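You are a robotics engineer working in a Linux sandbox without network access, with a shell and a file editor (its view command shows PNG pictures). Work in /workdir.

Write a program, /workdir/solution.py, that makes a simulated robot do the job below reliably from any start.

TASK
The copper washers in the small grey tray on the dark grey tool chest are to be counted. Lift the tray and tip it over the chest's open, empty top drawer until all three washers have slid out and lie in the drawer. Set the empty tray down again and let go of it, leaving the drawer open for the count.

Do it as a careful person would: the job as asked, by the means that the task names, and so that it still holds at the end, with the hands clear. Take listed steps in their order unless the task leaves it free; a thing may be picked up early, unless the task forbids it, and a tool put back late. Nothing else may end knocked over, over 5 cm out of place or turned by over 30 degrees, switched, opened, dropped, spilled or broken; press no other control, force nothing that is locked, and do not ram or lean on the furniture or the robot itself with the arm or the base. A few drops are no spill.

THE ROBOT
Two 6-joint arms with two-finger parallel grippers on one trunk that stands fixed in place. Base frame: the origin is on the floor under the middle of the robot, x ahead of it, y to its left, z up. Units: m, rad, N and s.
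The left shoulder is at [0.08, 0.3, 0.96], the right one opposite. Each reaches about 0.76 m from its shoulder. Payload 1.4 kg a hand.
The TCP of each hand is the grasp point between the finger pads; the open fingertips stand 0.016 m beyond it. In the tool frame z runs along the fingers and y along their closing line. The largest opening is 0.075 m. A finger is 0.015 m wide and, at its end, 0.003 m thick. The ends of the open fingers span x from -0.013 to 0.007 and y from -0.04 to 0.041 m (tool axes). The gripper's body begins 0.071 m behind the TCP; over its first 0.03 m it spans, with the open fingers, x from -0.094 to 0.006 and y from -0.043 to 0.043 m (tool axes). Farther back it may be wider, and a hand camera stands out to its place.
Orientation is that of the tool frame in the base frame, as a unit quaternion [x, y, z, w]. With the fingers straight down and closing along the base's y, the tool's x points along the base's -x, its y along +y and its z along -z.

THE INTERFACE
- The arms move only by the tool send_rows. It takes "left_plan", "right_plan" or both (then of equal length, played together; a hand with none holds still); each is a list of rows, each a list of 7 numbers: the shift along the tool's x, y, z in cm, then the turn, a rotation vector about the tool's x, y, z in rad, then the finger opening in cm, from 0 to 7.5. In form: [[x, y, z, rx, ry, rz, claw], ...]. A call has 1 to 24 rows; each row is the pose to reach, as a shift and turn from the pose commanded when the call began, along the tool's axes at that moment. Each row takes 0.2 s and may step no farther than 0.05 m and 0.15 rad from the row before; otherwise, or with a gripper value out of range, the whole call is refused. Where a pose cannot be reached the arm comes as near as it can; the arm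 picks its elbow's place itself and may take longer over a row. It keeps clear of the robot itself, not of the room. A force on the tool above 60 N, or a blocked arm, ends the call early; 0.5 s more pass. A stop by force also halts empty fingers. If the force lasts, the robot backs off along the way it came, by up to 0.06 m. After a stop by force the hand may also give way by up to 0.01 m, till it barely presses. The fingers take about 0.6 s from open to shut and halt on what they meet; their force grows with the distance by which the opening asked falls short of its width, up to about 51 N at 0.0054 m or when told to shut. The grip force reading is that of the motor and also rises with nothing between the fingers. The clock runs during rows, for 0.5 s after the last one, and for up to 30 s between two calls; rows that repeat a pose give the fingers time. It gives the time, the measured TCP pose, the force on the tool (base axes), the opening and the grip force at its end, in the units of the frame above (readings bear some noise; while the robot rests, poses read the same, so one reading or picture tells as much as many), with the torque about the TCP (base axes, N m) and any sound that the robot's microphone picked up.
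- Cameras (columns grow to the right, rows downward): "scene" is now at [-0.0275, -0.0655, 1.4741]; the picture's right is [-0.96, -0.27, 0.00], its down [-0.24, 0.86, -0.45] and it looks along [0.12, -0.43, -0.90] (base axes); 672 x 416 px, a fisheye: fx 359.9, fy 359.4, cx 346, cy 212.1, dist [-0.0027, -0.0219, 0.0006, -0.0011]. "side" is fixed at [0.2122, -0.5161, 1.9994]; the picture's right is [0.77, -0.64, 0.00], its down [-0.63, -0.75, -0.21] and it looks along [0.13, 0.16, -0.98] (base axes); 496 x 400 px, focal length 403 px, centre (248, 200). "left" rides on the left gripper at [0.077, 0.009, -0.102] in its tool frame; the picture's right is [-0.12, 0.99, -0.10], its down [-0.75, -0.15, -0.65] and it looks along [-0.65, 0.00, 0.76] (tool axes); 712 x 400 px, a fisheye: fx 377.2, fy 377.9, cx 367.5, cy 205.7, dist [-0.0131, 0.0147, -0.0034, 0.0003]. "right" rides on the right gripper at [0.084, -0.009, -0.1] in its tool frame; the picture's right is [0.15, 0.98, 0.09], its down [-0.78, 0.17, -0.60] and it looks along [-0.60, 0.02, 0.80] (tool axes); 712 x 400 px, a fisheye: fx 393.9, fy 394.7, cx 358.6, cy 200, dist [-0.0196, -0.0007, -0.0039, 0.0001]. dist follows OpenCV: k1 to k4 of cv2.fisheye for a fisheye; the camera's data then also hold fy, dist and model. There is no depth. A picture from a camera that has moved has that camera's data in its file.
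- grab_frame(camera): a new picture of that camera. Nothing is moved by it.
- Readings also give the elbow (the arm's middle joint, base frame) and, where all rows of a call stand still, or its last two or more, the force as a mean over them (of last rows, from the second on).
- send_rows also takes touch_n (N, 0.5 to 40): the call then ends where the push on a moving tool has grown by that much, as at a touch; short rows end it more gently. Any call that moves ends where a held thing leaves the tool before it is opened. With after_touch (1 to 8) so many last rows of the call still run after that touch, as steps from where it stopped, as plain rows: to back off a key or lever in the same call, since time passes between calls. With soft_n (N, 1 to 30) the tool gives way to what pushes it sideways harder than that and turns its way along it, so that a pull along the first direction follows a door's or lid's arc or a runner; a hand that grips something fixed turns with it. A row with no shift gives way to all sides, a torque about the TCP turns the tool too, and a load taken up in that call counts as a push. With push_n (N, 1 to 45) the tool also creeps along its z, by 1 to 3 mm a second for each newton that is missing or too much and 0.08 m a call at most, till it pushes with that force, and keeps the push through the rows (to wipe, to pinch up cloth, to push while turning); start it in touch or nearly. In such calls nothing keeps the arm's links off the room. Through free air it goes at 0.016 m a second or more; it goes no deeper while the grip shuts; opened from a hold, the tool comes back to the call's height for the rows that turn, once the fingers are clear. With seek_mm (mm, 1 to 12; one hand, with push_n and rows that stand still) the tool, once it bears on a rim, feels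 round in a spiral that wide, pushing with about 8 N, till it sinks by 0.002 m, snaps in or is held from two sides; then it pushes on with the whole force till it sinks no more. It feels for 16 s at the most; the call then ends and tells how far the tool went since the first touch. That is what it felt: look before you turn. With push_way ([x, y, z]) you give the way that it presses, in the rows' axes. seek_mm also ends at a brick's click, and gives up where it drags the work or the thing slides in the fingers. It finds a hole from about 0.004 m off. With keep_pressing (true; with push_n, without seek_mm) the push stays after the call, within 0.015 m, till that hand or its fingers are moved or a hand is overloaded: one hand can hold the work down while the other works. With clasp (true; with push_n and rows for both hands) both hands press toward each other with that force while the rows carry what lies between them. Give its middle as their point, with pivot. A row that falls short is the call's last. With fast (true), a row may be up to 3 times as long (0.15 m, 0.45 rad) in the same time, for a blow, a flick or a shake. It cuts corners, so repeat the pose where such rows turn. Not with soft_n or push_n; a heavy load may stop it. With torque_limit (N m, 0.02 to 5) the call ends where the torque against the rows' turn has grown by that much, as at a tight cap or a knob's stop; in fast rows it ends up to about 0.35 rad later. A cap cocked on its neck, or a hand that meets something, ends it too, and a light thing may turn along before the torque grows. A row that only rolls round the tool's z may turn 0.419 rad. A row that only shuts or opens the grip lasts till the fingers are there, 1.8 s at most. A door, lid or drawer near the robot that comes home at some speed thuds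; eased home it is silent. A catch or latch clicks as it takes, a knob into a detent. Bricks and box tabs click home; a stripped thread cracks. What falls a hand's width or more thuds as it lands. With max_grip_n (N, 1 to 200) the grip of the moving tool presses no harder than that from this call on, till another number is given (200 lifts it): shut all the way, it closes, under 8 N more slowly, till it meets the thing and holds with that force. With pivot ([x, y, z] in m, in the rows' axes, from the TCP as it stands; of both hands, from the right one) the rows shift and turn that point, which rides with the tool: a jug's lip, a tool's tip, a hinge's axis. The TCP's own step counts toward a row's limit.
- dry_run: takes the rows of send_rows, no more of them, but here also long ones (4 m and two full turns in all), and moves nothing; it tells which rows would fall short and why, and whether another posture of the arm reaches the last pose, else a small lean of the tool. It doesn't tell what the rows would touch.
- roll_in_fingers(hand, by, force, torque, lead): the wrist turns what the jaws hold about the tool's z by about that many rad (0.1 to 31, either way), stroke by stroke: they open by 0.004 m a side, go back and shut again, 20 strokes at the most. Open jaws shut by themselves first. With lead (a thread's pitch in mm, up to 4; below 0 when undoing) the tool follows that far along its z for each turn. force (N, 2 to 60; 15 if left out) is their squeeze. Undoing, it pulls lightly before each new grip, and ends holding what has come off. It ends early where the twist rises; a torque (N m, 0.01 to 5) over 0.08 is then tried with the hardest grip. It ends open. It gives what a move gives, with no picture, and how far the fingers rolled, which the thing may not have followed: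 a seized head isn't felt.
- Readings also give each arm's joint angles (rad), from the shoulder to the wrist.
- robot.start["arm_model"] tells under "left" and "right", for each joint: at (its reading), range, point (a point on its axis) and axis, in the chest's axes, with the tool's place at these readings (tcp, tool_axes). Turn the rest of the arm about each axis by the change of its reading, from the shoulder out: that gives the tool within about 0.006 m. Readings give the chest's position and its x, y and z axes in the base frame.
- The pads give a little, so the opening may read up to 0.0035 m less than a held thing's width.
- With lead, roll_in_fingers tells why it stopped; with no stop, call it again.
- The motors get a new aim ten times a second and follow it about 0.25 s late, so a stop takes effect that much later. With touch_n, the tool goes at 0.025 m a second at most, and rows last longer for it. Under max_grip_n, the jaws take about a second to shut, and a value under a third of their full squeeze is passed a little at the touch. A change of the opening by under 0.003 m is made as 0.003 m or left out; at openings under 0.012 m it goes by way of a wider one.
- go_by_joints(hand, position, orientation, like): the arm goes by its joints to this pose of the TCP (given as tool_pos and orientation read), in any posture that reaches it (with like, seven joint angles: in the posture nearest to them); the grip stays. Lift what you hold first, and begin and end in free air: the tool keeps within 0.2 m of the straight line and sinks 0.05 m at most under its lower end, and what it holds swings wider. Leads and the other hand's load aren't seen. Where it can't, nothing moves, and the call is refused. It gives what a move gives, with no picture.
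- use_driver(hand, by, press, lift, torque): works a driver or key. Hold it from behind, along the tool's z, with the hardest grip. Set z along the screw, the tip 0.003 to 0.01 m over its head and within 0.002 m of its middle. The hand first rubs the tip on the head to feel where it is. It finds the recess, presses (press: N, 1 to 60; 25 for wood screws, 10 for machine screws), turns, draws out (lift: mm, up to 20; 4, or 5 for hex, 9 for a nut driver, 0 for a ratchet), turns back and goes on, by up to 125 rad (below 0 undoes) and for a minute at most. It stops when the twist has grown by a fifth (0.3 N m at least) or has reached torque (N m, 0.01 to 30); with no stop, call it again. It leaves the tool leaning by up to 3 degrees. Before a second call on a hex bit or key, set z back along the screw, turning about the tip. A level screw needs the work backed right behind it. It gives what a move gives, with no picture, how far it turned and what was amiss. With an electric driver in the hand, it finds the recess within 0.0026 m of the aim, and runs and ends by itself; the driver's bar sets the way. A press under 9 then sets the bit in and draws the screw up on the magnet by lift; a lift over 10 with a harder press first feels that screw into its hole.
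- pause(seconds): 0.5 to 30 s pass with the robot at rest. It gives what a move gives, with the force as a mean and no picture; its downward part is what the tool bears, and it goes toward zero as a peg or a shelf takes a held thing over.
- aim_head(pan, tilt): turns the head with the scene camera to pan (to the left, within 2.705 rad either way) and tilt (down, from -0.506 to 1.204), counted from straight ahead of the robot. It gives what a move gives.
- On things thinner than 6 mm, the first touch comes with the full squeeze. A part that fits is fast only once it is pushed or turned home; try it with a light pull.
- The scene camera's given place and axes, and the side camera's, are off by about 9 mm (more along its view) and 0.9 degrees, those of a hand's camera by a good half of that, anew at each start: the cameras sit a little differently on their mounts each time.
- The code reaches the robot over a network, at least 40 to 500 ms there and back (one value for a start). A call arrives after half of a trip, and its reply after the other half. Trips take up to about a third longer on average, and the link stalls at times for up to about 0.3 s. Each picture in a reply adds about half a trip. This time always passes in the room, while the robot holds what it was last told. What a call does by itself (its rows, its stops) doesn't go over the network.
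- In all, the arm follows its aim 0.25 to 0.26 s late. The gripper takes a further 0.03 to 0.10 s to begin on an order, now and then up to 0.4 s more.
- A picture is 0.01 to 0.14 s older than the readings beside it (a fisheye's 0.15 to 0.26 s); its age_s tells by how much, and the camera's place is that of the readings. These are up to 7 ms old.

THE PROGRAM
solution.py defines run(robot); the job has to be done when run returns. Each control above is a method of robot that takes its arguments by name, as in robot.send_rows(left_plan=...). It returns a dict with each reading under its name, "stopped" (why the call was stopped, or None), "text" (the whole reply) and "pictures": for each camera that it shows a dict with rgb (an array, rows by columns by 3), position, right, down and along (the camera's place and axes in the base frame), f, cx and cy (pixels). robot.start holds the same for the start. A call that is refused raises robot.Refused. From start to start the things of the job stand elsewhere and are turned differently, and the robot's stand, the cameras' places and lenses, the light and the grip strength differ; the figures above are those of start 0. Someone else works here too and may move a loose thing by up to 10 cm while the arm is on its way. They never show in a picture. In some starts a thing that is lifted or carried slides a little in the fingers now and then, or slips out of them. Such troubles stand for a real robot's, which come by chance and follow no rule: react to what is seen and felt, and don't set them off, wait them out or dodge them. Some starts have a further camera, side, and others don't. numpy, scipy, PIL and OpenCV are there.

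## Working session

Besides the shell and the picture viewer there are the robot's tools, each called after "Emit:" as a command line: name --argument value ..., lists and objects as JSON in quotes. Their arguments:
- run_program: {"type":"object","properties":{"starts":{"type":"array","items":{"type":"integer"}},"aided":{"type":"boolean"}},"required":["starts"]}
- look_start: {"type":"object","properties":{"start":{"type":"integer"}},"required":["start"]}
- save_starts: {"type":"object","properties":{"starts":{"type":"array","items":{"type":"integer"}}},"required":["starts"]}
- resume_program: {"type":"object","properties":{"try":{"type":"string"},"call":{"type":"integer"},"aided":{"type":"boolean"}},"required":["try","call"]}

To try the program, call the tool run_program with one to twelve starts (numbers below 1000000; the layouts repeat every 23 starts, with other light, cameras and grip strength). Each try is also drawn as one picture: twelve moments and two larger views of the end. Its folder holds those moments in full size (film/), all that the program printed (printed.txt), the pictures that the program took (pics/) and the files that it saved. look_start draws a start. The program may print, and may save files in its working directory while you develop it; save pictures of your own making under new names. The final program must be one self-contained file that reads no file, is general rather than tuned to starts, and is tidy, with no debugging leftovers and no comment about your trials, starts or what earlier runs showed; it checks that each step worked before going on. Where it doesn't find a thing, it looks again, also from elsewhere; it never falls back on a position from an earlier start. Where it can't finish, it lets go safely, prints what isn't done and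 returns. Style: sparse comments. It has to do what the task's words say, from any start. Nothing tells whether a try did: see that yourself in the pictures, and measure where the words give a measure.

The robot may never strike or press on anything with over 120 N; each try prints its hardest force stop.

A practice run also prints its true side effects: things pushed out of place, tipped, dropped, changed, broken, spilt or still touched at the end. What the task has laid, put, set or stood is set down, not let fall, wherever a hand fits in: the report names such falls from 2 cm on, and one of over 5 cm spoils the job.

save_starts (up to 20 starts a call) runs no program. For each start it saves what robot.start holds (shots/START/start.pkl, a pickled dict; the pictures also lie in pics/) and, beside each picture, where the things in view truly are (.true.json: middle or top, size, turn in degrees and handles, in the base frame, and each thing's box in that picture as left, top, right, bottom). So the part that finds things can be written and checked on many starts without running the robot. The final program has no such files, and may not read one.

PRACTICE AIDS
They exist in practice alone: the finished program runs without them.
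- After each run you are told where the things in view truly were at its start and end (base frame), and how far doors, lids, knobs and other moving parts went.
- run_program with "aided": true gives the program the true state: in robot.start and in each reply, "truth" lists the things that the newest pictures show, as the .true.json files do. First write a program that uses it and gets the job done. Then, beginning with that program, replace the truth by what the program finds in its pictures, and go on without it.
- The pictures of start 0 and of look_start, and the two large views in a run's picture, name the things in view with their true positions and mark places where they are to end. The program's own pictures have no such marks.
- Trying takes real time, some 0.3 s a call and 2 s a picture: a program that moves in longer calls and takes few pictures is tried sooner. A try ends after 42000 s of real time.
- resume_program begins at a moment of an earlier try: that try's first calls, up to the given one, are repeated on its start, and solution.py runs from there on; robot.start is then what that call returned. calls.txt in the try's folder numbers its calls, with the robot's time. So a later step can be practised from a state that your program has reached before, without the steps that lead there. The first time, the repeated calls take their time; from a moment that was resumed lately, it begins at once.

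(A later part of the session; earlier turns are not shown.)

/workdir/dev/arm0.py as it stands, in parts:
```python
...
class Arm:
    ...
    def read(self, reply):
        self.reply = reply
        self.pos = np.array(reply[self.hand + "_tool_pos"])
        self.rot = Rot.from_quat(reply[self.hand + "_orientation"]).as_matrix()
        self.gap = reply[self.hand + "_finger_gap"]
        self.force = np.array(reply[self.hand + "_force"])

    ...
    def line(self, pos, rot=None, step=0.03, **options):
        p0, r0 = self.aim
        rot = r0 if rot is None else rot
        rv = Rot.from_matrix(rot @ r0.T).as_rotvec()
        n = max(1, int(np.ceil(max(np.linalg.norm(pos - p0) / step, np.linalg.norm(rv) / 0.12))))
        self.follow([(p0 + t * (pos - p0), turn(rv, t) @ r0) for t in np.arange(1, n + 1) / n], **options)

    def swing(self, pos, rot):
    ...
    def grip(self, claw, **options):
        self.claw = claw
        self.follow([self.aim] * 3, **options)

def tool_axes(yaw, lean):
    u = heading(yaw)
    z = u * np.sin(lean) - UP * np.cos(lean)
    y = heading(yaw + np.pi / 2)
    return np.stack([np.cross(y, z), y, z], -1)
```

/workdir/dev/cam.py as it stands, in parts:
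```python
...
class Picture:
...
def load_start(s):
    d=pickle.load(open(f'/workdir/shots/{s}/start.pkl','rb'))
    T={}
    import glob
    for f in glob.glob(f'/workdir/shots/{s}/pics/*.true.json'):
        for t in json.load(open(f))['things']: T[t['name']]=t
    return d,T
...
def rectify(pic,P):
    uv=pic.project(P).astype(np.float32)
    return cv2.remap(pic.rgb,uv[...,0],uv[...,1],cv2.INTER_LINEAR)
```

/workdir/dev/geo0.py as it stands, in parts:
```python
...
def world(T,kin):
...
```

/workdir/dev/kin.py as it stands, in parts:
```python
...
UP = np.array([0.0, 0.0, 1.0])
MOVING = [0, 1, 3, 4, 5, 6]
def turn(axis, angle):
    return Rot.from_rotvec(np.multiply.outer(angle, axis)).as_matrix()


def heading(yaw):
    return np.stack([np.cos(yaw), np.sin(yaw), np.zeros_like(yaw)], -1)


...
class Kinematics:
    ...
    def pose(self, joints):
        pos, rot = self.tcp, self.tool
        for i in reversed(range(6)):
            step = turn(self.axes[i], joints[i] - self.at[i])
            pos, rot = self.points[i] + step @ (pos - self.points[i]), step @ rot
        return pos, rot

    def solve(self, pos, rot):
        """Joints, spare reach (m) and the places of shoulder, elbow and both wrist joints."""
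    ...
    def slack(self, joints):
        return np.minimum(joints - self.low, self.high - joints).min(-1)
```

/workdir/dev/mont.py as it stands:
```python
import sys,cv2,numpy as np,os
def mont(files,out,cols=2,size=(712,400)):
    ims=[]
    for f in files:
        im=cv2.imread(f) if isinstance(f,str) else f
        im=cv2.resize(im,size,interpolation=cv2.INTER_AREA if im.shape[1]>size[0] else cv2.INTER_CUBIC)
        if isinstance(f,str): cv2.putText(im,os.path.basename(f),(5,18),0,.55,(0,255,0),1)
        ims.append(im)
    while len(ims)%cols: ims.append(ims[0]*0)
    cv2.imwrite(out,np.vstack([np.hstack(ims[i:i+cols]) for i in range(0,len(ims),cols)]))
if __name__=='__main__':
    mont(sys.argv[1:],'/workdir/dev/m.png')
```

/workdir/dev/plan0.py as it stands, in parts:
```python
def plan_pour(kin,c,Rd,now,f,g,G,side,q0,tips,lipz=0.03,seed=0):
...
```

Emit:
run_program --starts '[3]' --aided true

```text
start 3: the program ran to its end; ended at 55 s after 43 calls; force stops 0; side effects: none; picture: runs/006_start3/film.png
truly, at the start (base frame, m): bolt tray middle [0.641, -0.03, 0.853], turned -1.0 degrees; grey chest first drawer inside top [0.419, -0.065, 0.687], turned -69.0 degrees; sealing washer middle [0.621, -0.029, 0.843], turned -1.0 degrees; sealing washer middle [0.662, -0.012, 0.843], turned -1.0 degrees; sealing washer middle [0.661, -0.05, 0.843], turned -1.0 degrees; paste tin middle [0.593, 0.123, 0.898], turned -44.0 degrees; grey chest first drawer middle [0.381, -0.079, 0.712], slid to 0.2934 (shut 0.0, open 0.312); wax tub middle [0.708, 0.265, 0.883], turned -65.0 degrees
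truly, at the end (base frame, m): bolt tray middle [0.619, -0.038, 0.853], turned -1.0 degrees; grey chest first drawer inside top [0.419, -0.065, 0.687], turned -69.0 degrees; sealing washer middle [0.411, -0.141, 0.688], turned -159.0 degrees; sealing washer middle [0.461, -0.129, 0.69], turned -133.0 degrees; sealing washer middle [0.443, -0.114, 0.688], turned -159.0 degrees; grey chest first drawer middle [0.381, -0.079, 0.712], slid to 0.2934 (shut 0.0, open 0.312); paste tin middle [0.593, 0.123, 0.898], turned -44.0 degrees; grey chest second drawer middle [0.655, 0.026, 0.612], slid to 0.0 (shut 0.0, open 0.312)
truly, parts that move: grey chest first drawer slides from 0 (shut) to 312 (open) mm: 293.4 at the start, 293.4 to 293.4 on the way, 293.4 at the end; grey chest second drawer slides from 0 (shut) to 312 (open) mm: 0 at the start, 0 to 0 on the way, 0 at the end; grey chest third drawer slides from 0 (shut) to 312 (open) mm: 0 at the start, 0 to 0 on the way, 0 at the end
 0)]
right 36.0 err [-1.9  1.3 -9.4] [ 0.3  0.9 -0. ] [ 1.2  3.  -5.2] 0.0024 51.9 None []
right 37.3 err [-1.8  1.2 -9.7] [0.4 0.7 0. ] [ 3.6  5.9 -5.4] 0.0024 51.8 None []
right 38.5 err [-2.   0.3 -9.4] [0.2 1.  0.2] [-1.  -1.4 -2.2] 0.0024 51.7 None []
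right 39.8 err [-1.8  2.1 -8.4] [0.1 0.8 0.4] [ 1.9  6.  -3.2] 0.0024 51.9 None []
right 41.1 err [-1.8  1.4 -7.4] [-0.5  1.2  0.2] [ 1.6  4.2 -3.3] 0.0024 52.2 None []
right 42.6 err [-3.3 -0.5 -6.4] [-1.   1.3  0.2] [ 1.7  3.5 -4.8] 0.0024 52.5 None []
right 44.1 err [-5.4 -1.9 -8.4] [-1.6  1.9  0.5] [ 3.1  4.9 -2.9] 0.0024 51.9 None []
right 45.7 err [-10.8  -5.4 -17.3] [-2.5  3.3  0.6] [ 3.5  1.9 -3.5] 0.0024 52.1 None []
    [([0.464, -0.1, 0.885], 7), ([0.411, -0.141, 0.688], 0), ([0.461, -0.129, 0.69], 172), ([0.443, -0.114, 0.688], 0)]
right 48.1 err [-8.2 -1.3 -7.9] [-0.8  1.4  0.3] [-11.1  -5.7  -1.7] 0.0024 51.7 None []
right 49.7 err [-12.7  -3.8  52.4] [-1.7  3.2  0.4] [-2.2 -1.6 -0.9] 0.0024 52.6 stopped in row 4 (right hand): the force on the tool changed by as much as was asked; the commanded pose now lies on the row's line, as far along as the tool got []
clock: 49.7
left_tool_pos: [0.2603, 0.3792, 1.0611]
left_orientation: [-0.189, 0.951, 0.049, 0.241]
left_force: [0.5, -0.6, -0.1]
left_moment: [-0.01, 0.02, -0.01]
left_finger_gap: 0.0749
left_grasp_force: 0.2
left_joint angles: [-0.372, -0.447, 0.0, 1.871, 1.22, 1.581, 0.017]
left_elbow: [-0.028, 0.266, 1.1979]
right_tool_pos: [0.5975, -0.0818, 0.8984]
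right_orientation: [-0.002, 0.899, -0.016, 0.437]
right_force: [-2.2, -1.6, -0.9]
right_moment: [-0.05, 0.0, -0.04]
right_finger_gap: 0.0024
right_grasp_force: 52.6
right_joint angles: [0.475, 0.712, 0.0, 1.4, 0.192, 1.965, 0.293]
right_elbow: [0.231, -0.2119, 1.1601]
right joints allow a turn about the tool's z of: [1.745, -2.269]
chest position: [-0.0001, -0.0, 0.96]
chest axes: [[1.0, 0.0, 0.0], [0.0, 1.0, 0.0], [0.0, 0.0, 1.0]]
head pan, tilt: [-0.152, 1.0]
stopped in row 4 (right hand): the force on the tool changed by as much as was asked; the commanded pose now lies on the row's line, as far along as the tool got
right 51.2 err [1.1 0.4 0.9] [ 0.  -0.1  0. ] [-2.4 -1.2 -0.5] 0.0295 0.0 None []
right 52.5 err [ 4.2  3.  12.7] [ 1.2 -2.3 -0. ] [-10.3  -4.8  -2.5] 0.0295 0.0 None []
right 54.4 err [ 5.1  1.7 -1.4] [ 0.4 -0.9  0.2] [5.6 3.8 1.6] 0.0295 0.0 None []
    [([0.619, -0.038, 0.853], 0), ([0.411, -0.141, 0.688], 0), ([0.461, -0.129, 0.69], 172), ([0.443, -0.114, 0.688], 0)]
```

```bash
cd /workdir; D=$(ls -d runs/* | tail -1); cut -c1-220 $D/printed.txt | sed -n '5,14p;30,62p'; S=($(ls $D/pics/*scene.png)); R=($(ls $D/pics/*right.png)); python3 dev/mont.py ${R[1]} ${R[3]} ${S[2]} ${S[6]} ${S[7]} ${S[8]}
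```

```text
right 10.7 err [-3.1  0.4  2.8] [ 0.1 -0.3 -0.4] [-5.8 -3.1  0.4] 0.03 0.0 None []
right 12.9 err [0.3 3.1 9.3] [ 0.4 -1.  -0.3] [-0.4  1.2  1.9] 0.03 0.0 None []
right 13.9 err [ 6.7  6.4 15.7] [ 1.4 -2.7 -0.5] [6.6 4.7 1.8] 0.03 0.0 None []
off [0.00644187 0.00326904 0.0064    ]
right 15.4 err [ 7.1  5.9 15.3] [ 1.5 -2.6 -0.4] [0.3 0.4 1.9] 0.0026 51.8 None []
right 17.6 err [ -8.7  -5.2 -27.3] [-1.8  3.4 -0.2] [ 9.   5.3 -3.9] 0.0024 52.0 None []
right 19.8 err [ -7.9  -3.9 -14.8] [-2.   3.1  0.6] [ 5.   2.7 -1. ] 0.0024 52.5 None []
    [([0.467, -0.102, 0.887], 7), ([0.446, -0.102, 0.879], 7), ([0.486, -0.085, 0.874], 7), ([0.486, -0.123, 0.877], 7)]
2.1233901508707307 [[ 1.4   0.94 -0.03  0.06  0.14]
 [ 1.49  1.04  0.02  0.03  0.07]
right 26.2 err [-3.6 -0.4 -5.7] [ 1.4  0.9 -0.2] [-0.9 -2.4 -2. ] 0.0024 52.4 None []
right 27.5 err [-2.3 -0.2 -6.2] [ 2.1  0.8 -0.5] [-1.5 -1.1 -0.2] 0.0024 52.0 None []
90.0 [0.745, 0.677, 0.0, 1.895, 0.447, 2.595, -0.522] []
    [([0.413, -0.186, 0.796], 91), ([0.408, -0.196, 0.757], 91), ([0.43, -0.197, 0.74], 91), ([0.446, -0.198, 0.766], 91)]
right 29.0 err [-2.6 -1.2 -7.2] [ 2.2  0.7 -0.3] [-2.5 -7.3  1.2] 0.0024 52.2 None []
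100.0 [0.756, 0.75, 0.0, 1.845, 0.496, 2.662, -0.641] []
    [([0.415, -0.194, 0.798], 101), ([0.408, -0.211, 0.762], 101), ([0.428, -0.213, 0.743], 101), ([0.447, -0.208, 0.768], 101)]
right 30.6 err [-0.3 -1.  -6.8] [ 2.2  0.5 -0.5] [ 1.4  2.7 -2.3] 0.0024 51.9 None []
110.0 [0.773, 0.845, 0.0, 1.773, 0.564, 2.726, -0.754] []
    [([0.418, -0.196, 0.798], 110), ([0.411, -0.14, 0.696], 32), ([0.461, -0.129, 0.69], 172), ([0.443, -0.114, 0.688], 0)]
right 32.2 err [-1.8 -2.7 -6.7] [ 2.6  0.3 -1.2] [-1.2 -4.4  2.3] 0.0024 51.5 None []
119.99999999999999 [0.799, 0.946, 0.0, 1.717, 0.668, 2.77, -0.85] []
    [([0.411, -0.199, 0.794], 120), ([0.411, -0.141, 0.688], 0), ([0.461, -0.129, 0.69], 172), ([0.443, -0.114, 0.688], 0)]
right 34.1 err [-0.1 -1.9 -5.8] [ 2.3  0.3 -1.1] [ 0.3  2.5 -2.3] 0.0024 51.7 None []
130.0 [0.819, 1.084, 0.0, 1.677, 0.747, 2.841, -0.99] []
    [([0.406, -0.207, 0.785], 130), ([0.411, -0.141, 0.688], 0), ([0.461, -0.129, 0.69], 172), ([0.443, -0.114, 0.688], 0)]
    [([0.406, -0.207, 0.785], 130), ([0.411, -0.141, 0.688], 0), ([0.461, -0.129, 0.69], 172), ([0.443, -0.114, 0.688], 0)]
right 36.0 err [-1.9  1.3 -9.4] [ 0.3  0.9 -0. ] [ 1.2  3.  -5.2] 0.0024 51.9 None []
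right 37.3 err [-1.8  1.2 -9.7] [0.4 0.7 0. ] [ 3.6  5.9 -5.4] 0.0024 51.8 None []
right 38.5 err [-2.   0.3 -9.4] [0.2 1.  0.2] [-1.  -1.4 -2.2] 0.0024 51.7 None []
right 39.8 err [-1.8  2.1 -8.4] [0.1 0.8 0.4] [ 1.9  6.  -3.2] 0.0024 51.9 None []
right 41.1 err [-1.8  1.4 -7.4] [-0.5  1.2  0.2] [ 1.6  4.2 -3.3] 0.0024 52.2 None []
right 42.6 err [-3.3 -0.5 -6.4] [-1.   1.3  0.2] [ 1.7  3.5 -4.8] 0.0024 52.5 None []
right 44.1 err [-5.4 -1.9 -8.4] [-1.6  1.9  0.5] [ 3.1  4.9 -2.9] 0.0024 51.9 None []
right 45.7 err [-10.8  -5.4 -17.3] [-2.5  3.3  0.6] [ 3.5  1.9 -3.5] 0.0024 52.1 None []
    [([0.464, -0.1, 0.885], 7), ([0.411, -0.141, 0.688], 0), ([0.461, -0.129, 0.69], 172), ([0.443, -0.114, 0.688], 0)]
right 48.1 err [-8.2 -1.3 -7.9] [-0.8  1.4  0.3] [-11.1  -5.7  -1.7] 0.0024 51.7 None []
right 49.7 err [-12.7  -3.8  52.4] [-1.7  3.2  0.4] [-2.2 -1.6 -0.9] 0.0024 52.6 stopped in row 4 (right hand): the force on the tool changed by as much as was asked; the commanded pose now lies on the row's line, as far
clock: 49.7
left_tool_pos: [0.2603, 0.3792, 1.0611]
left_orientation: [-0.189, 0.951, 0.049, 0.241]
left_force: [0.5, -0.6, -0.1]
left_moment: [-0.01, 0.02, -0.01]
```

View /workdir/dev/m.png

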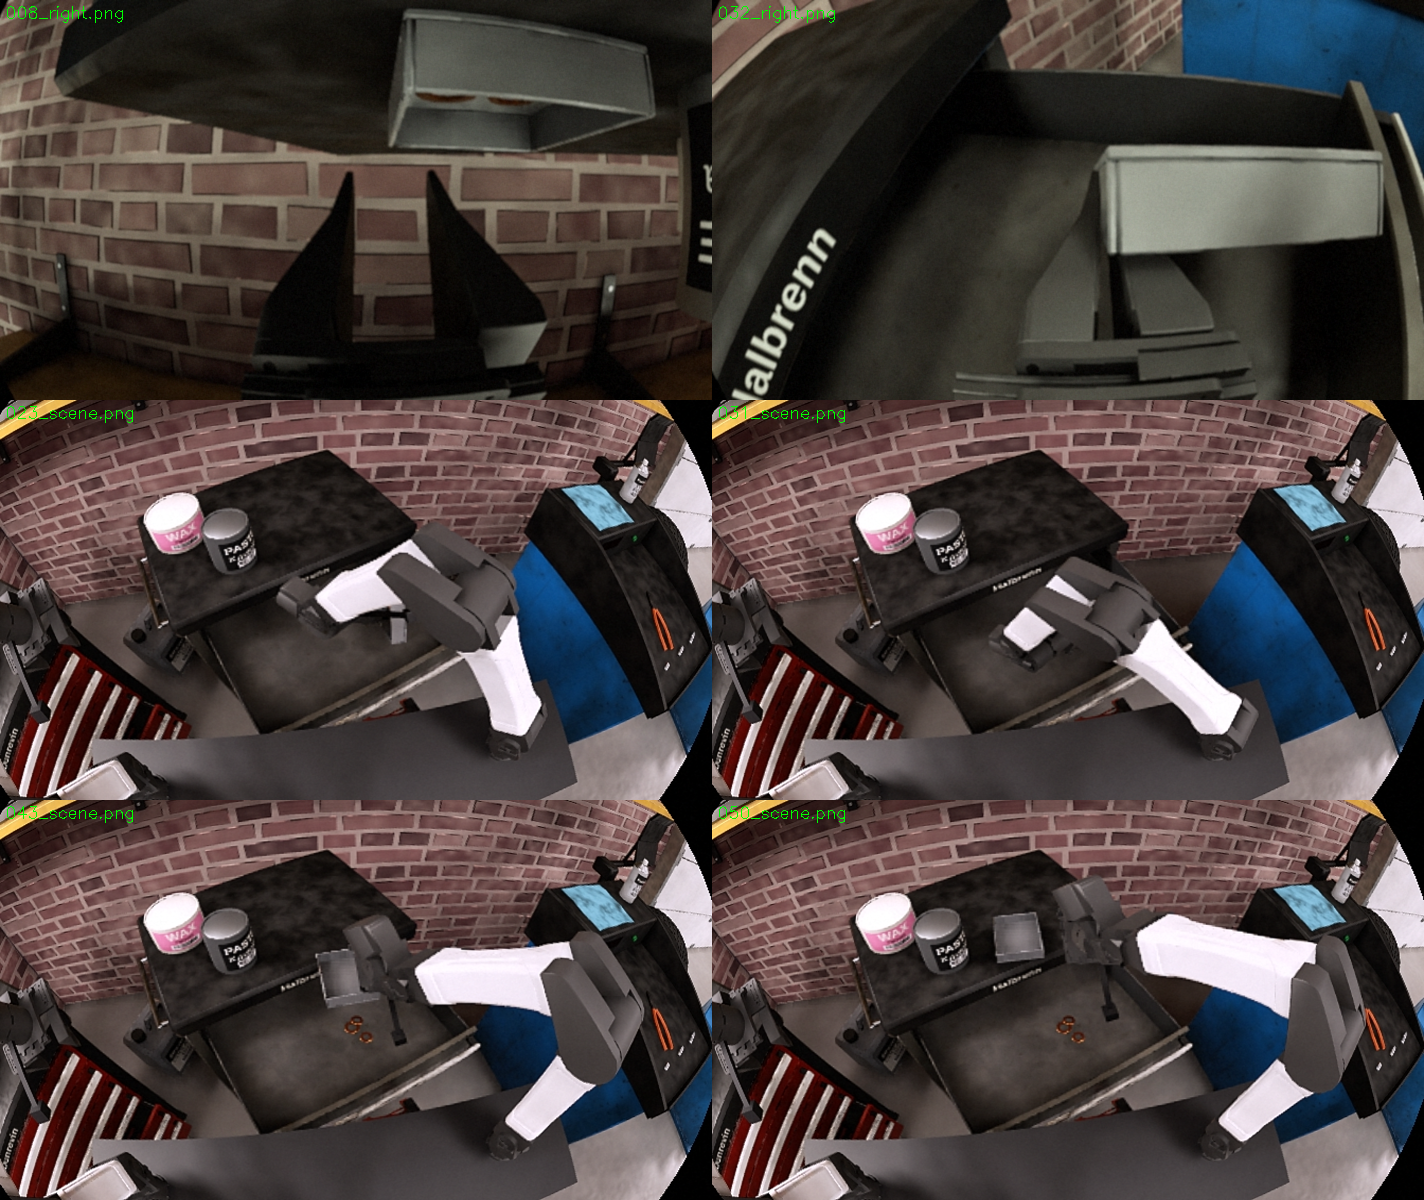

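```bash
cd /workdir/dev && python3 - <<'E'
from cam import *
out=[];M=[]
for s in range(24):
    d,T=load_start(s)
    for h in('left','right'):
        pic=Picture(d['pictures'][h]); p=np.array(d[h+'_tool_pos']); R=Rot.from_quat(d[h+'_orientation']).as_matrix()
        M.append(np.r_[(pic.origin-p)@R,pic.axes[:,2]@R])
        if (s+(h=='left'))%2: continue
        Y,Z=np.meshgrid(np.arange(-.07,.07,.0005),np.arange(.035,-.06,-.0005))
        im=rectify(pic,p+np.stack([0*Y+.006,Y,Z],-1)@R.T); im=(255*(im/255)**.5).astype(np.uint8)[...,::-1].copy()
        for y in(-.0375,.0375):
            for z in(.016,-.02,-.05): cv2.circle(im,(int((y+.07)/.0005),int((.035-z)/.0005)),2,(0,255,0),-1)
        out.append(im)
out.append(out[0]*0)
cv2.imwrite('m.png',np.vstack([np.hstack(out[i:i+5]) for i in range(0,25,5)]))
print(np.mean(M,0),np.std(M,0),np.min(M,0),np.max(M,0))
E
cd ..; cat > dev/exp4.py <<'E'

def run(robot):
    A = Arm(robot, 'left'); kin = A.kin
    p = np.array([.58,.25,.95]); rot = tool_axes(np.array(-.3), np.radians(55))
    A.read(robot.go_by_joints(hand='left', position=list(p), orientation=list(Rot.from_matrix(rot).as_quat()))); A.aim = p, rot
    q0 = kin.solve(p, rot)[0]
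    for d in [0,1,2,3,4,6,8,8,7,6,5,4,3,2,1,0,0,2,2,2,4,6,6.5,7,7.5,-4,-4]:
        q = q0 + np.radians(d)*np.array([.5,.4,.5,1,1,1])
        A.swing(*kin.pose(q))
        print('Q', d, np.degrees(np.array(A.reply['left_joint angles'])[MOVING] - q).round(2), A.force)
E
cat dev/kin.py dev/arm0.py dev/exp4.py | grep -v "^ *print(self.hand\|print('goal" > solution.py
```

```text
[ 0.0819 -0.0015 -0.1032 -0.6076 -0.0004  0.7893] [0.0037 0.008  0.0019 0.0368 0.0747 0.0287] [ 0.0751 -0.0138 -0.1068 -0.6772 -0.1186  0.734 ] [ 0.0892  0.0113 -0.0997 -0.5347  0.1293  0.8402]
```

Emit:
run_program --starts '[0,6]' --aided true

```text
start 0: the program ran to its end; ended at 24 s after 28 calls; force stops 0; side effects: none; picture: runs/007_start0/film.png
truly, at the start (base frame, m): bolt tray middle [0.303, -0.782, 0.858], turned -90.0 degrees; grey chest first drawer inside top [0.324, -0.59, 0.692], turned -158.0 degrees; sealing washer middle [0.303, -0.762, 0.849], turned -90.0 degrees; sealing washer middle [0.321, -0.802, 0.849], turned -90.0 degrees; sealing washer middle [0.283, -0.802, 0.849], turned -90.0 degrees; grey chest first drawer middle [0.309, -0.552, 0.718], slid to 0.262 (shut 0.0, open 0.312)
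truly, at the end (base frame, m): bolt tray middle [0.303, -0.782, 0.858], turned -90.0 degrees; grey chest first drawer inside top [0.324, -0.59, 0.692], turned -158.0 degrees; sealing washer middle [0.303, -0.762, 0.849], turned -90.0 degrees; sealing washer middle [0.321, -0.802, 0.849], turned -90.0 degrees; sealing washer middle [0.283, -0.802, 0.849], turned -90.0 degrees; grey chest first drawer middle [0.309, -0.552, 0.718], slid to 0.262 (shut 0.0, open 0.312)
truly, parts that move: grey chest first drawer slides from 0 (shut) to 312 (open) mm: 262 at the start, 262 to 262 on the way, 262 at the end
Q 0 [-0.2   0.54 -0.15 -0.13  0.18  0.2 ] [ 3.1  0.2 -0.9]
Q 1 [-0.07  0.14 -0.3  -0.21  0.1  -0.06] [ 3.2 -0.1  0.6]
Q 2 [-0.29 -0.26 -0.23 -0.35 -0.1  -0.25] [2.1 0.5 1.5]
Q 3 [-0.16 -0.55 -0.22 -0.55 -0.3  -0.45] [-1.   0.2  2.4]
Q 4 [-0.26 -0.83 -0.14 -0.52 -0.32 -0.48] [0.9 0.8 2.4]
Q 6 [-0.17 -0.66 -0.34 -0.46 -0.32 -0.36] [3.1 0.6 1.9]
Q 8 [-0.08 -0.71 -0.42 -0.22 -0.2  -0.47] [1.1 0.7 1.4]
Q 8 [-0.19 -0.71 -0.42 -0.22 -0.2  -0.47] [0.  0.9 2.7]
Q 7 [ 0.02 -0.31  0.08  0.09  0.29  0.25] [ 1.3 -0.3  0.5]
Q 6 [0.29 0.09 0.35 0.69 0.71 0.21] [-2.4 -1.3 -0.3]
Q 5 [0.22 0.37 0.27 0.94 0.39 0.3 ] [-1.6  0.  -2.4]
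Q 4 [0.14 0.66 0.49 0.68 0.19 0.09] [ 2.5  0.6 -1.9]
Q 3 [0.3  0.77 0.18 0.54 0.56 0.29] [ 0.3 -1.5 -4.6]
Q 2 [0.23 0.66 0.46 0.45 0.36 0.43] [-0.3 -1.2 -2.6]
Q 1 [0.21 0.66 0.27 0.47 0.27 0.12] [ 5.8 -0.3 -1.7]
Q 0 [0.2  0.65 0.77 0.56 0.3  0.2 ] [-0.1 -0.5 -0.9]
Q 0 [0.14 0.65 0.65 0.56 0.3  0.2 ] [ 0.6 -1.2 -0.8]
Q 2 [-0.4  -0.03 -0.12 -0.41 -0.21 -0.48] [1.1 0.9 1.2]
Q 2 [-0.4  -0.15 -0.12 -0.41 -0.33 -0.48] [1.4 0.2 0.7]
Q 2 [-0.4  -0.15 -0.12 -0.41 -0.33 -0.48] [ 0.7  1.2 -0.1]
Q 4 [-0.2  -0.83 -0.14 -0.64 -0.32 -0.31] [0.1 0.6 0.8]
Q 6 [-0.17 -0.83 -0.05 -0.52 -0.03 -0.19] [-3.1 -0.1  0.1]
Q 6.5 [-0.25 -0.63 -0.19 -0.44 -0.3  -0.29] [1.5 0.5 1. ]
Q 7 [-0.09 -0.83 -0.21 -0.26 -0.23 -0.38] [-1.5  0.4  1.5]
Q 7.5 [-0.34 -0.74 -0.06 -0.53 -0.62 -0.48] [-0.8  0.9  2.5]
Q -4 [ 0.19  0.48  0.76 -0.03  0.28  0.3 ] [-1.4 -0.4 -1.7]
Q -4 [ 0.19  0.36  0.76 -0.03  0.28  0.3 ] [ 2.6 -0.1 -0.8]

start 6: the program ran to its end; ended at 33 s after 28 calls; force stops 0; side effects: none; picture: runs/007_start6/film.png
truly, at the start (base frame, m): bolt tray middle [0.299, -0.844, 0.862], turned -97.0 degrees; grey chest first drawer inside top [0.267, -0.605, 0.696], turned -165.0 degrees; sealing washer middle [0.301, -0.825, 0.853], turned -97.0 degrees; sealing washer middle [0.314, -0.866, 0.853], turned -97.0 degrees; sealing washer middle [0.277, -0.862, 0.853], turned -97.0 degrees; grey chest first drawer middle [0.256, -0.565, 0.722], slid to 0.308 (shut 0.0, open 0.312)
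truly, at the end (base frame, m): bolt tray middle [0.299, -0.844, 0.862], turned -97.0 degrees; grey chest first drawer inside top [0.267, -0.605, 0.696], turned -165.0 degrees; sealing washer middle [0.301, -0.825, 0.853], turned -97.0 degrees; sealing washer middle [0.314, -0.866, 0.853], turned -97.0 degrees; sealing washer middle [0.277, -0.862, 0.853], turned -97.0 degrees; grey chest first drawer middle [0.256, -0.565, 0.722], slid to 0.308 (shut 0.0, open 0.312)
truly, parts that move: grey chest first drawer slides from 0 (shut) to 312 (open) mm: 308 at the start, 308 to 308 on the way, 308 at the end
Q 0 [-0.22  0.64 -0.44  0.04  0.18  0.3 ] [ 3.2 -0.2  0.4]
Q 1 [-0.32  0.24 -0.02 -0.44 -0.02 -0.18] [5.2 0.2 0.5]
Q 2 [-0.19 -0.16 -0.35 -0.52 -0.1  -0.38] [ 4.2  0.5 -0.1]
Q 3 [-0.17 -0.56 -0.45 -0.26 -0.24 -0.46] [4.6 1.  1.4]
Q 4 [-0.21 -0.56 -0.32 -0.35 -0.33 -0.49] [-0.3  0.5  1.7]
Q 6 [-0.18 -0.67 -0.11 -0.63 -0.32 -0.48] [-5.2  0.3  0.7]
Q 8 [-0.38 -0.73 -0.31 -0.16 -0.6  -0.48] [3.8 0.6 1.1]
Q 8 [-0.38 -0.67 -0.31 -0.16 -0.6  -0.48] [0.6 0.4 0.9]
Q 7 [ 0.01 -0.33  0.07  0.43  0.17  0.24] [1.7 0.6 0.4]
Q 6 [0.22 0.07 0.46 0.57 0.08 0.43] [-2.2 -1.1 -0.8]
Q 5 [0.32 0.47 0.67 0.49 0.56 0.29] [-4.9  0.1 -2.9]
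Q 4 [0.3  0.76 0.49 0.57 0.47 0.43] [ 1.2 -1.  -1.8]
Q 3 [0.11 0.64 0.59 0.48 0.16 0.4 ] [-0.5 -1.2 -1.2]
Q 2 [0.21 0.75 0.46 0.68 0.3  0.31] [-1.7 -1.4 -2.2]
Q 1 [0.08 0.87 0.44 0.76 0.27 0.11] [ 0.8 -0.6 -1.6]
Q 0 [0.13 1.04 0.19 0.67 0.18 0.13] [ 0.6 -0.9 -1.3]
Q 0 [0.13 1.04 0.19 0.67 0.29 0.13] [ 0.5 -1.6 -2. ]
Q 2 [-0.3   0.24 -0.63 -0.24 -0.1  -0.61] [5.1 0.9 1. ]
Q 2 [-0.3   0.24 -0.63 -0.24 -0.1  -0.61] [2.5 0.4 0.3]
Q 2 [-0.3   0.24 -0.63 -0.24 -0.1  -0.61] [ 3.3 -0.1  0.5]
Q 4 [ 0.02 -0.45 -0.54 -0.12  0.07 -0.2 ] [0.  0.2 1.2]
Q 6 [-0.18 -0.44 -0.51 -0.06 -0.04 -0.37] [-3.1  1.6  1.3]
Q 6.5 [-0.26 -0.47 -0.48 -0.33 -0.31 -0.47] [1.7 0.7 0.9]
Q 7 [-0.22 -0.33 -0.44 -0.25 -0.12 -0.51] [-5.   1.3  0.6]
Q 7.5 [-0.47 -0.53 -0.4  -0.12 -0.62 -0.61] [-1.3  1.   1. ]
Q -4 [0.01 0.58 0.19 0.78 0.11 0.29] [-4.2  0.  -2.6]
Q -4 [0.01 0.58 0.25 0.78 0.11 0.29] [-0.9 -0.5 -2.3]
```

View /workdir/dev/m.png

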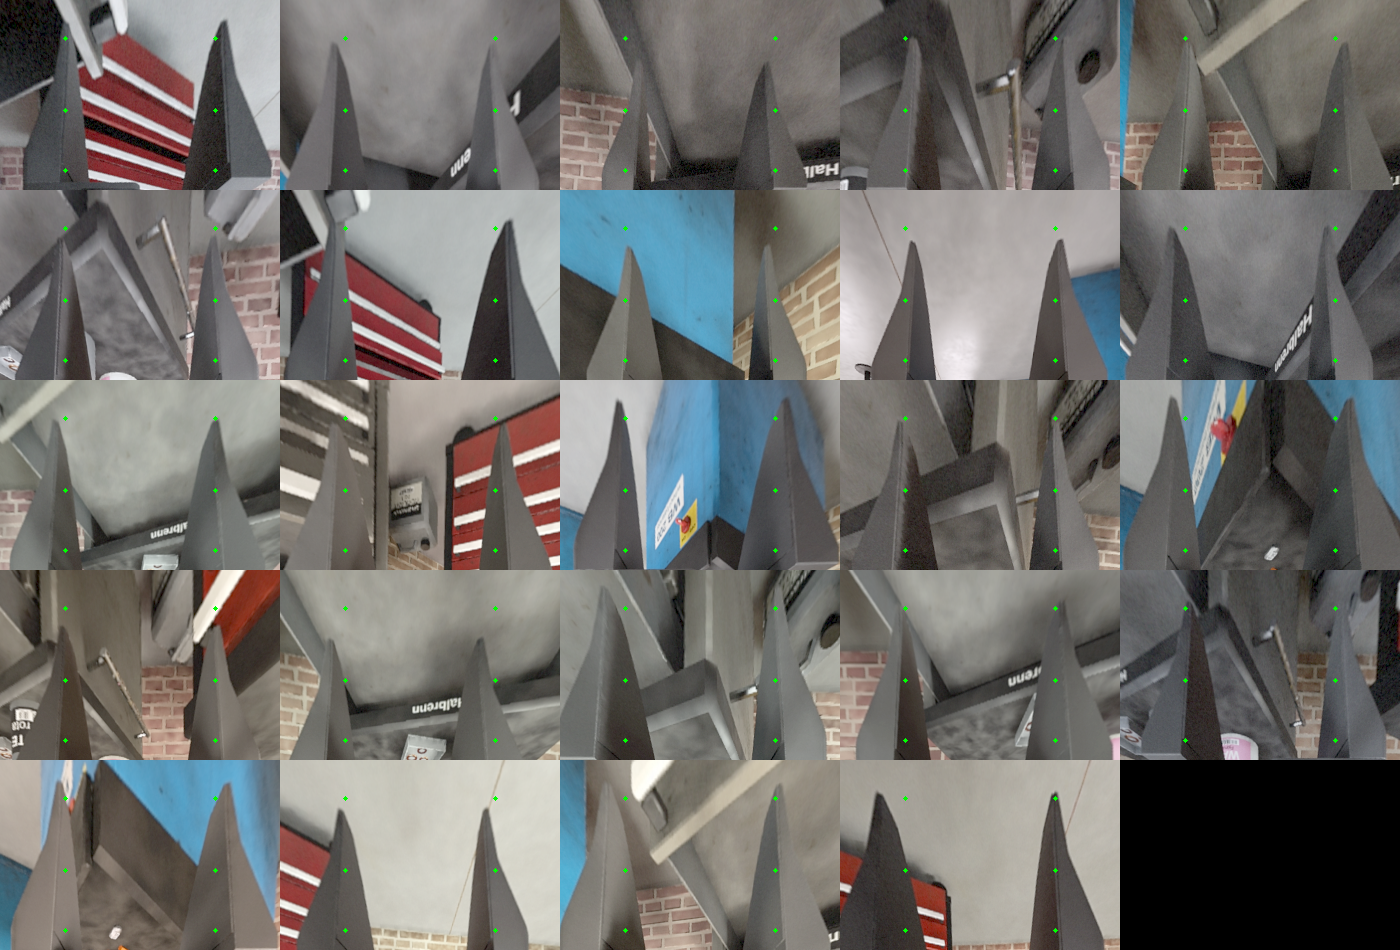

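```bash
cd /workdir && cat > dev/exp5.py <<'E'

def settle(A, pos, rot, tol=.003, n=4):
    for _ in range(n):
        e = pos - A.pos
        if abs(e[2]) < tol and np.linalg.norm(e) < 2*tol: break
        A.line(A.aim[0] + e, rot @ A.rot.T @ A.aim[1], step=.012)

def run(robot):
    log = []
    try: job(robot, log)
    finally: pickle.dump(log, open('log.pkl', 'wb'))

def job(robot, log):
    T = {t['name']: t for t in robot.start['truth']}
    tray = T['bolt tray']; tc = np.array(tray['centre']); top = tray['foot_top_z'][0]
    hand = 'left' if tc[1] > .1 else 'right'
    A = Arm(robot, hand); B = Arm(robot, 'left' if hand == 'right' else 'right')
    kin = A.kin
    c, Rd, now, f = world(T, kin)
    def look(tag, cam):
        r = robot.grab_frame(camera=cam)
        log.append(dict(tag=tag, cam=cam, hand=hand, pic=r['pictures'][cam], truth=r['truth'], reply={k: v for k, v in A.reply.items() if k not in ('pictures', 'truth')}, model=robot.start['arm_model']))
        t = [t for t in r['truth'] if t['name'] == 'bolt tray'][0]
        print(tag, A.reply['clock'], t['centre'], t['yaw'], t['tilt'], 'rel', np.round(1000*(t['centre'] - A.pos) @ A.rot), A.gap, [w['centre'][2] for w in r['truth'] if w['name'] == 'sealing washer'])
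        return np.array(t['centre']), np.radians(t['yaw'])
    bearing = np.arctan2(tc[1], tc[0])
    for arm in (B, A):
        arm.line(np.r_[arm.pos[:2], max(1.0, arm.pos[2] + .02)], tool_axes(np.array(0.), .2))
        sg = np.sign(arm.kin.base[1])
        if arm is A and abs(bearing) > .7:
            y = np.array(-sg*.7); arm.swing(arm.kin.base + .36*heading(y) + [0,0,.03], tool_axes(y, .4))
        else:
            y = np.array(sg*.4); arm.swing(arm.kin.base + .22*heading(y) + [0,0,.1], tool_axes(y, .5))
    robot.aim_head(pan=float(bearing), tilt=0.85)
    tc, yaw = look('survey', 'scene')
    az = np.arctan2(*(tc - kin.base)[1::-1]); rot = tool_axes(az, np.radians(32))
    for back in np.arange(.13, .3, .01):
        p = np.r_[tc[:2], top + .14] - back*heading(az); q, sp, _ = kin.solve(p, rot)
        if sp > .02 and kin.slack(q) > .1: break
    A.swing(p, rot)
    tc, yaw = look('far', hand)
    side = -1
    g = np.array([-.03, side*.0485, .025])
    A.claw = 3.0
    for k in range(3):
        Rt = turn(UP, yaw); gp = np.r_[tc[:2], top] + Rt@g
        alpha = np.radians(60 if (gp - c) @ Rd[:,1] - (now - .19) < .085 else 48)
        G = tool_axes(np.array(0.), alpha); rot = Rt@G
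        print('alpha', np.degrees(alpha), 'spare', kin.solve(gp, rot)[1])
        A.swing(gp + [0,0,.08] - .04*Rt[:,0], rot)
        A.line(gp + [0,0,.05], step=.012); settle(A, gp + [0,0,.045], rot, .005, 1)
        t2, y2 = look('above', hand)
        if np.linalg.norm(t2 - tc) < .005:
            settle(A, gp, rot, .002)
            t2, y2 = look('at', hand)
            if np.linalg.norm(t2 - tc) < .005: break
            A.line(gp + [0,0,.08])
        tc, yaw = t2, y2
    A.grip(0)
    gp, rot = A.pos, A.rot
    look('shut', hand)
    A.line(gp + [0,0,.05], rot, step=.012); settle(A, gp + [0,0,.04], rot, .008, 1)
    look('lift', hand)
    out = gp + [0,0,.06] - .17*Rd[:,1]
    A.line(out, rot, step=.025)
    look('out', hand); look('outs', 'scene')
    if A.gap < .0012: return
    q0 = kin.solve(out, rot)[0]
    tips = np.radians([20,45,70,90,100,108,116,124])
    cost, X, Q, cl = plan_pour(kin, c, Rd, now, f, g, G, side, q0, tips, .04)
    print('cost', cost.round(1), cl.min().round(3), np.degrees(X[-4:,1]).round())
    for t, q in zip(tips, Q):
        A.swing(*kin.pose(q))
        if t > 1.7: print(round(np.degrees(t)), [(w['centre'][2], w['tilt']) for w in A.reply['truth'] if w['name'] in ('sealing washer', 'bolt tray')])
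        if A.gap < .0012: look('lost', 'scene'); return
    look('tipped', hand)
    for q in [*Q[-2::-1], q0]:
        A.swing(*kin.pose(q))
        if A.gap < .0012: look('lost', 'scene'); return
    look('back', hand); look('backs', 'scene')
    A.line(gp + [0,0,.06], step=.025)
    settle(A, gp, rot, .002, 3)
    look('down', hand)
    A.grip(3.0)
    A.line(gp + [0,0,.08], step=.015)
    arm = A
    A.swing(p, tool_axes(az, np.radians(32)))
    look('endfar', hand)
    if abs(bearing) > .7:
        y = np.array(-sg*.7); arm.swing(arm.kin.base + .36*heading(y) + [0,0,.03], tool_axes(y, .4))
    else:
        y = np.array(sg*.4); arm.swing(arm.kin.base + .22*heading(y) + [0,0,.1], tool_axes(y, .5))
    look('end', 'scene')
E
(cat dev/kin.py dev/arm0.py; tail -n +2 dev/geo0.py; cat dev/plan0.py dev/exp5.py) | grep -v "print('goal" | sed "s/^            print(self.hand.*$/            if self.reply['stopped']: print('STOP', self.reply['clock'], self.reply['stopped'], self.gap)/" > solution.py
```

```text
(no output)
```

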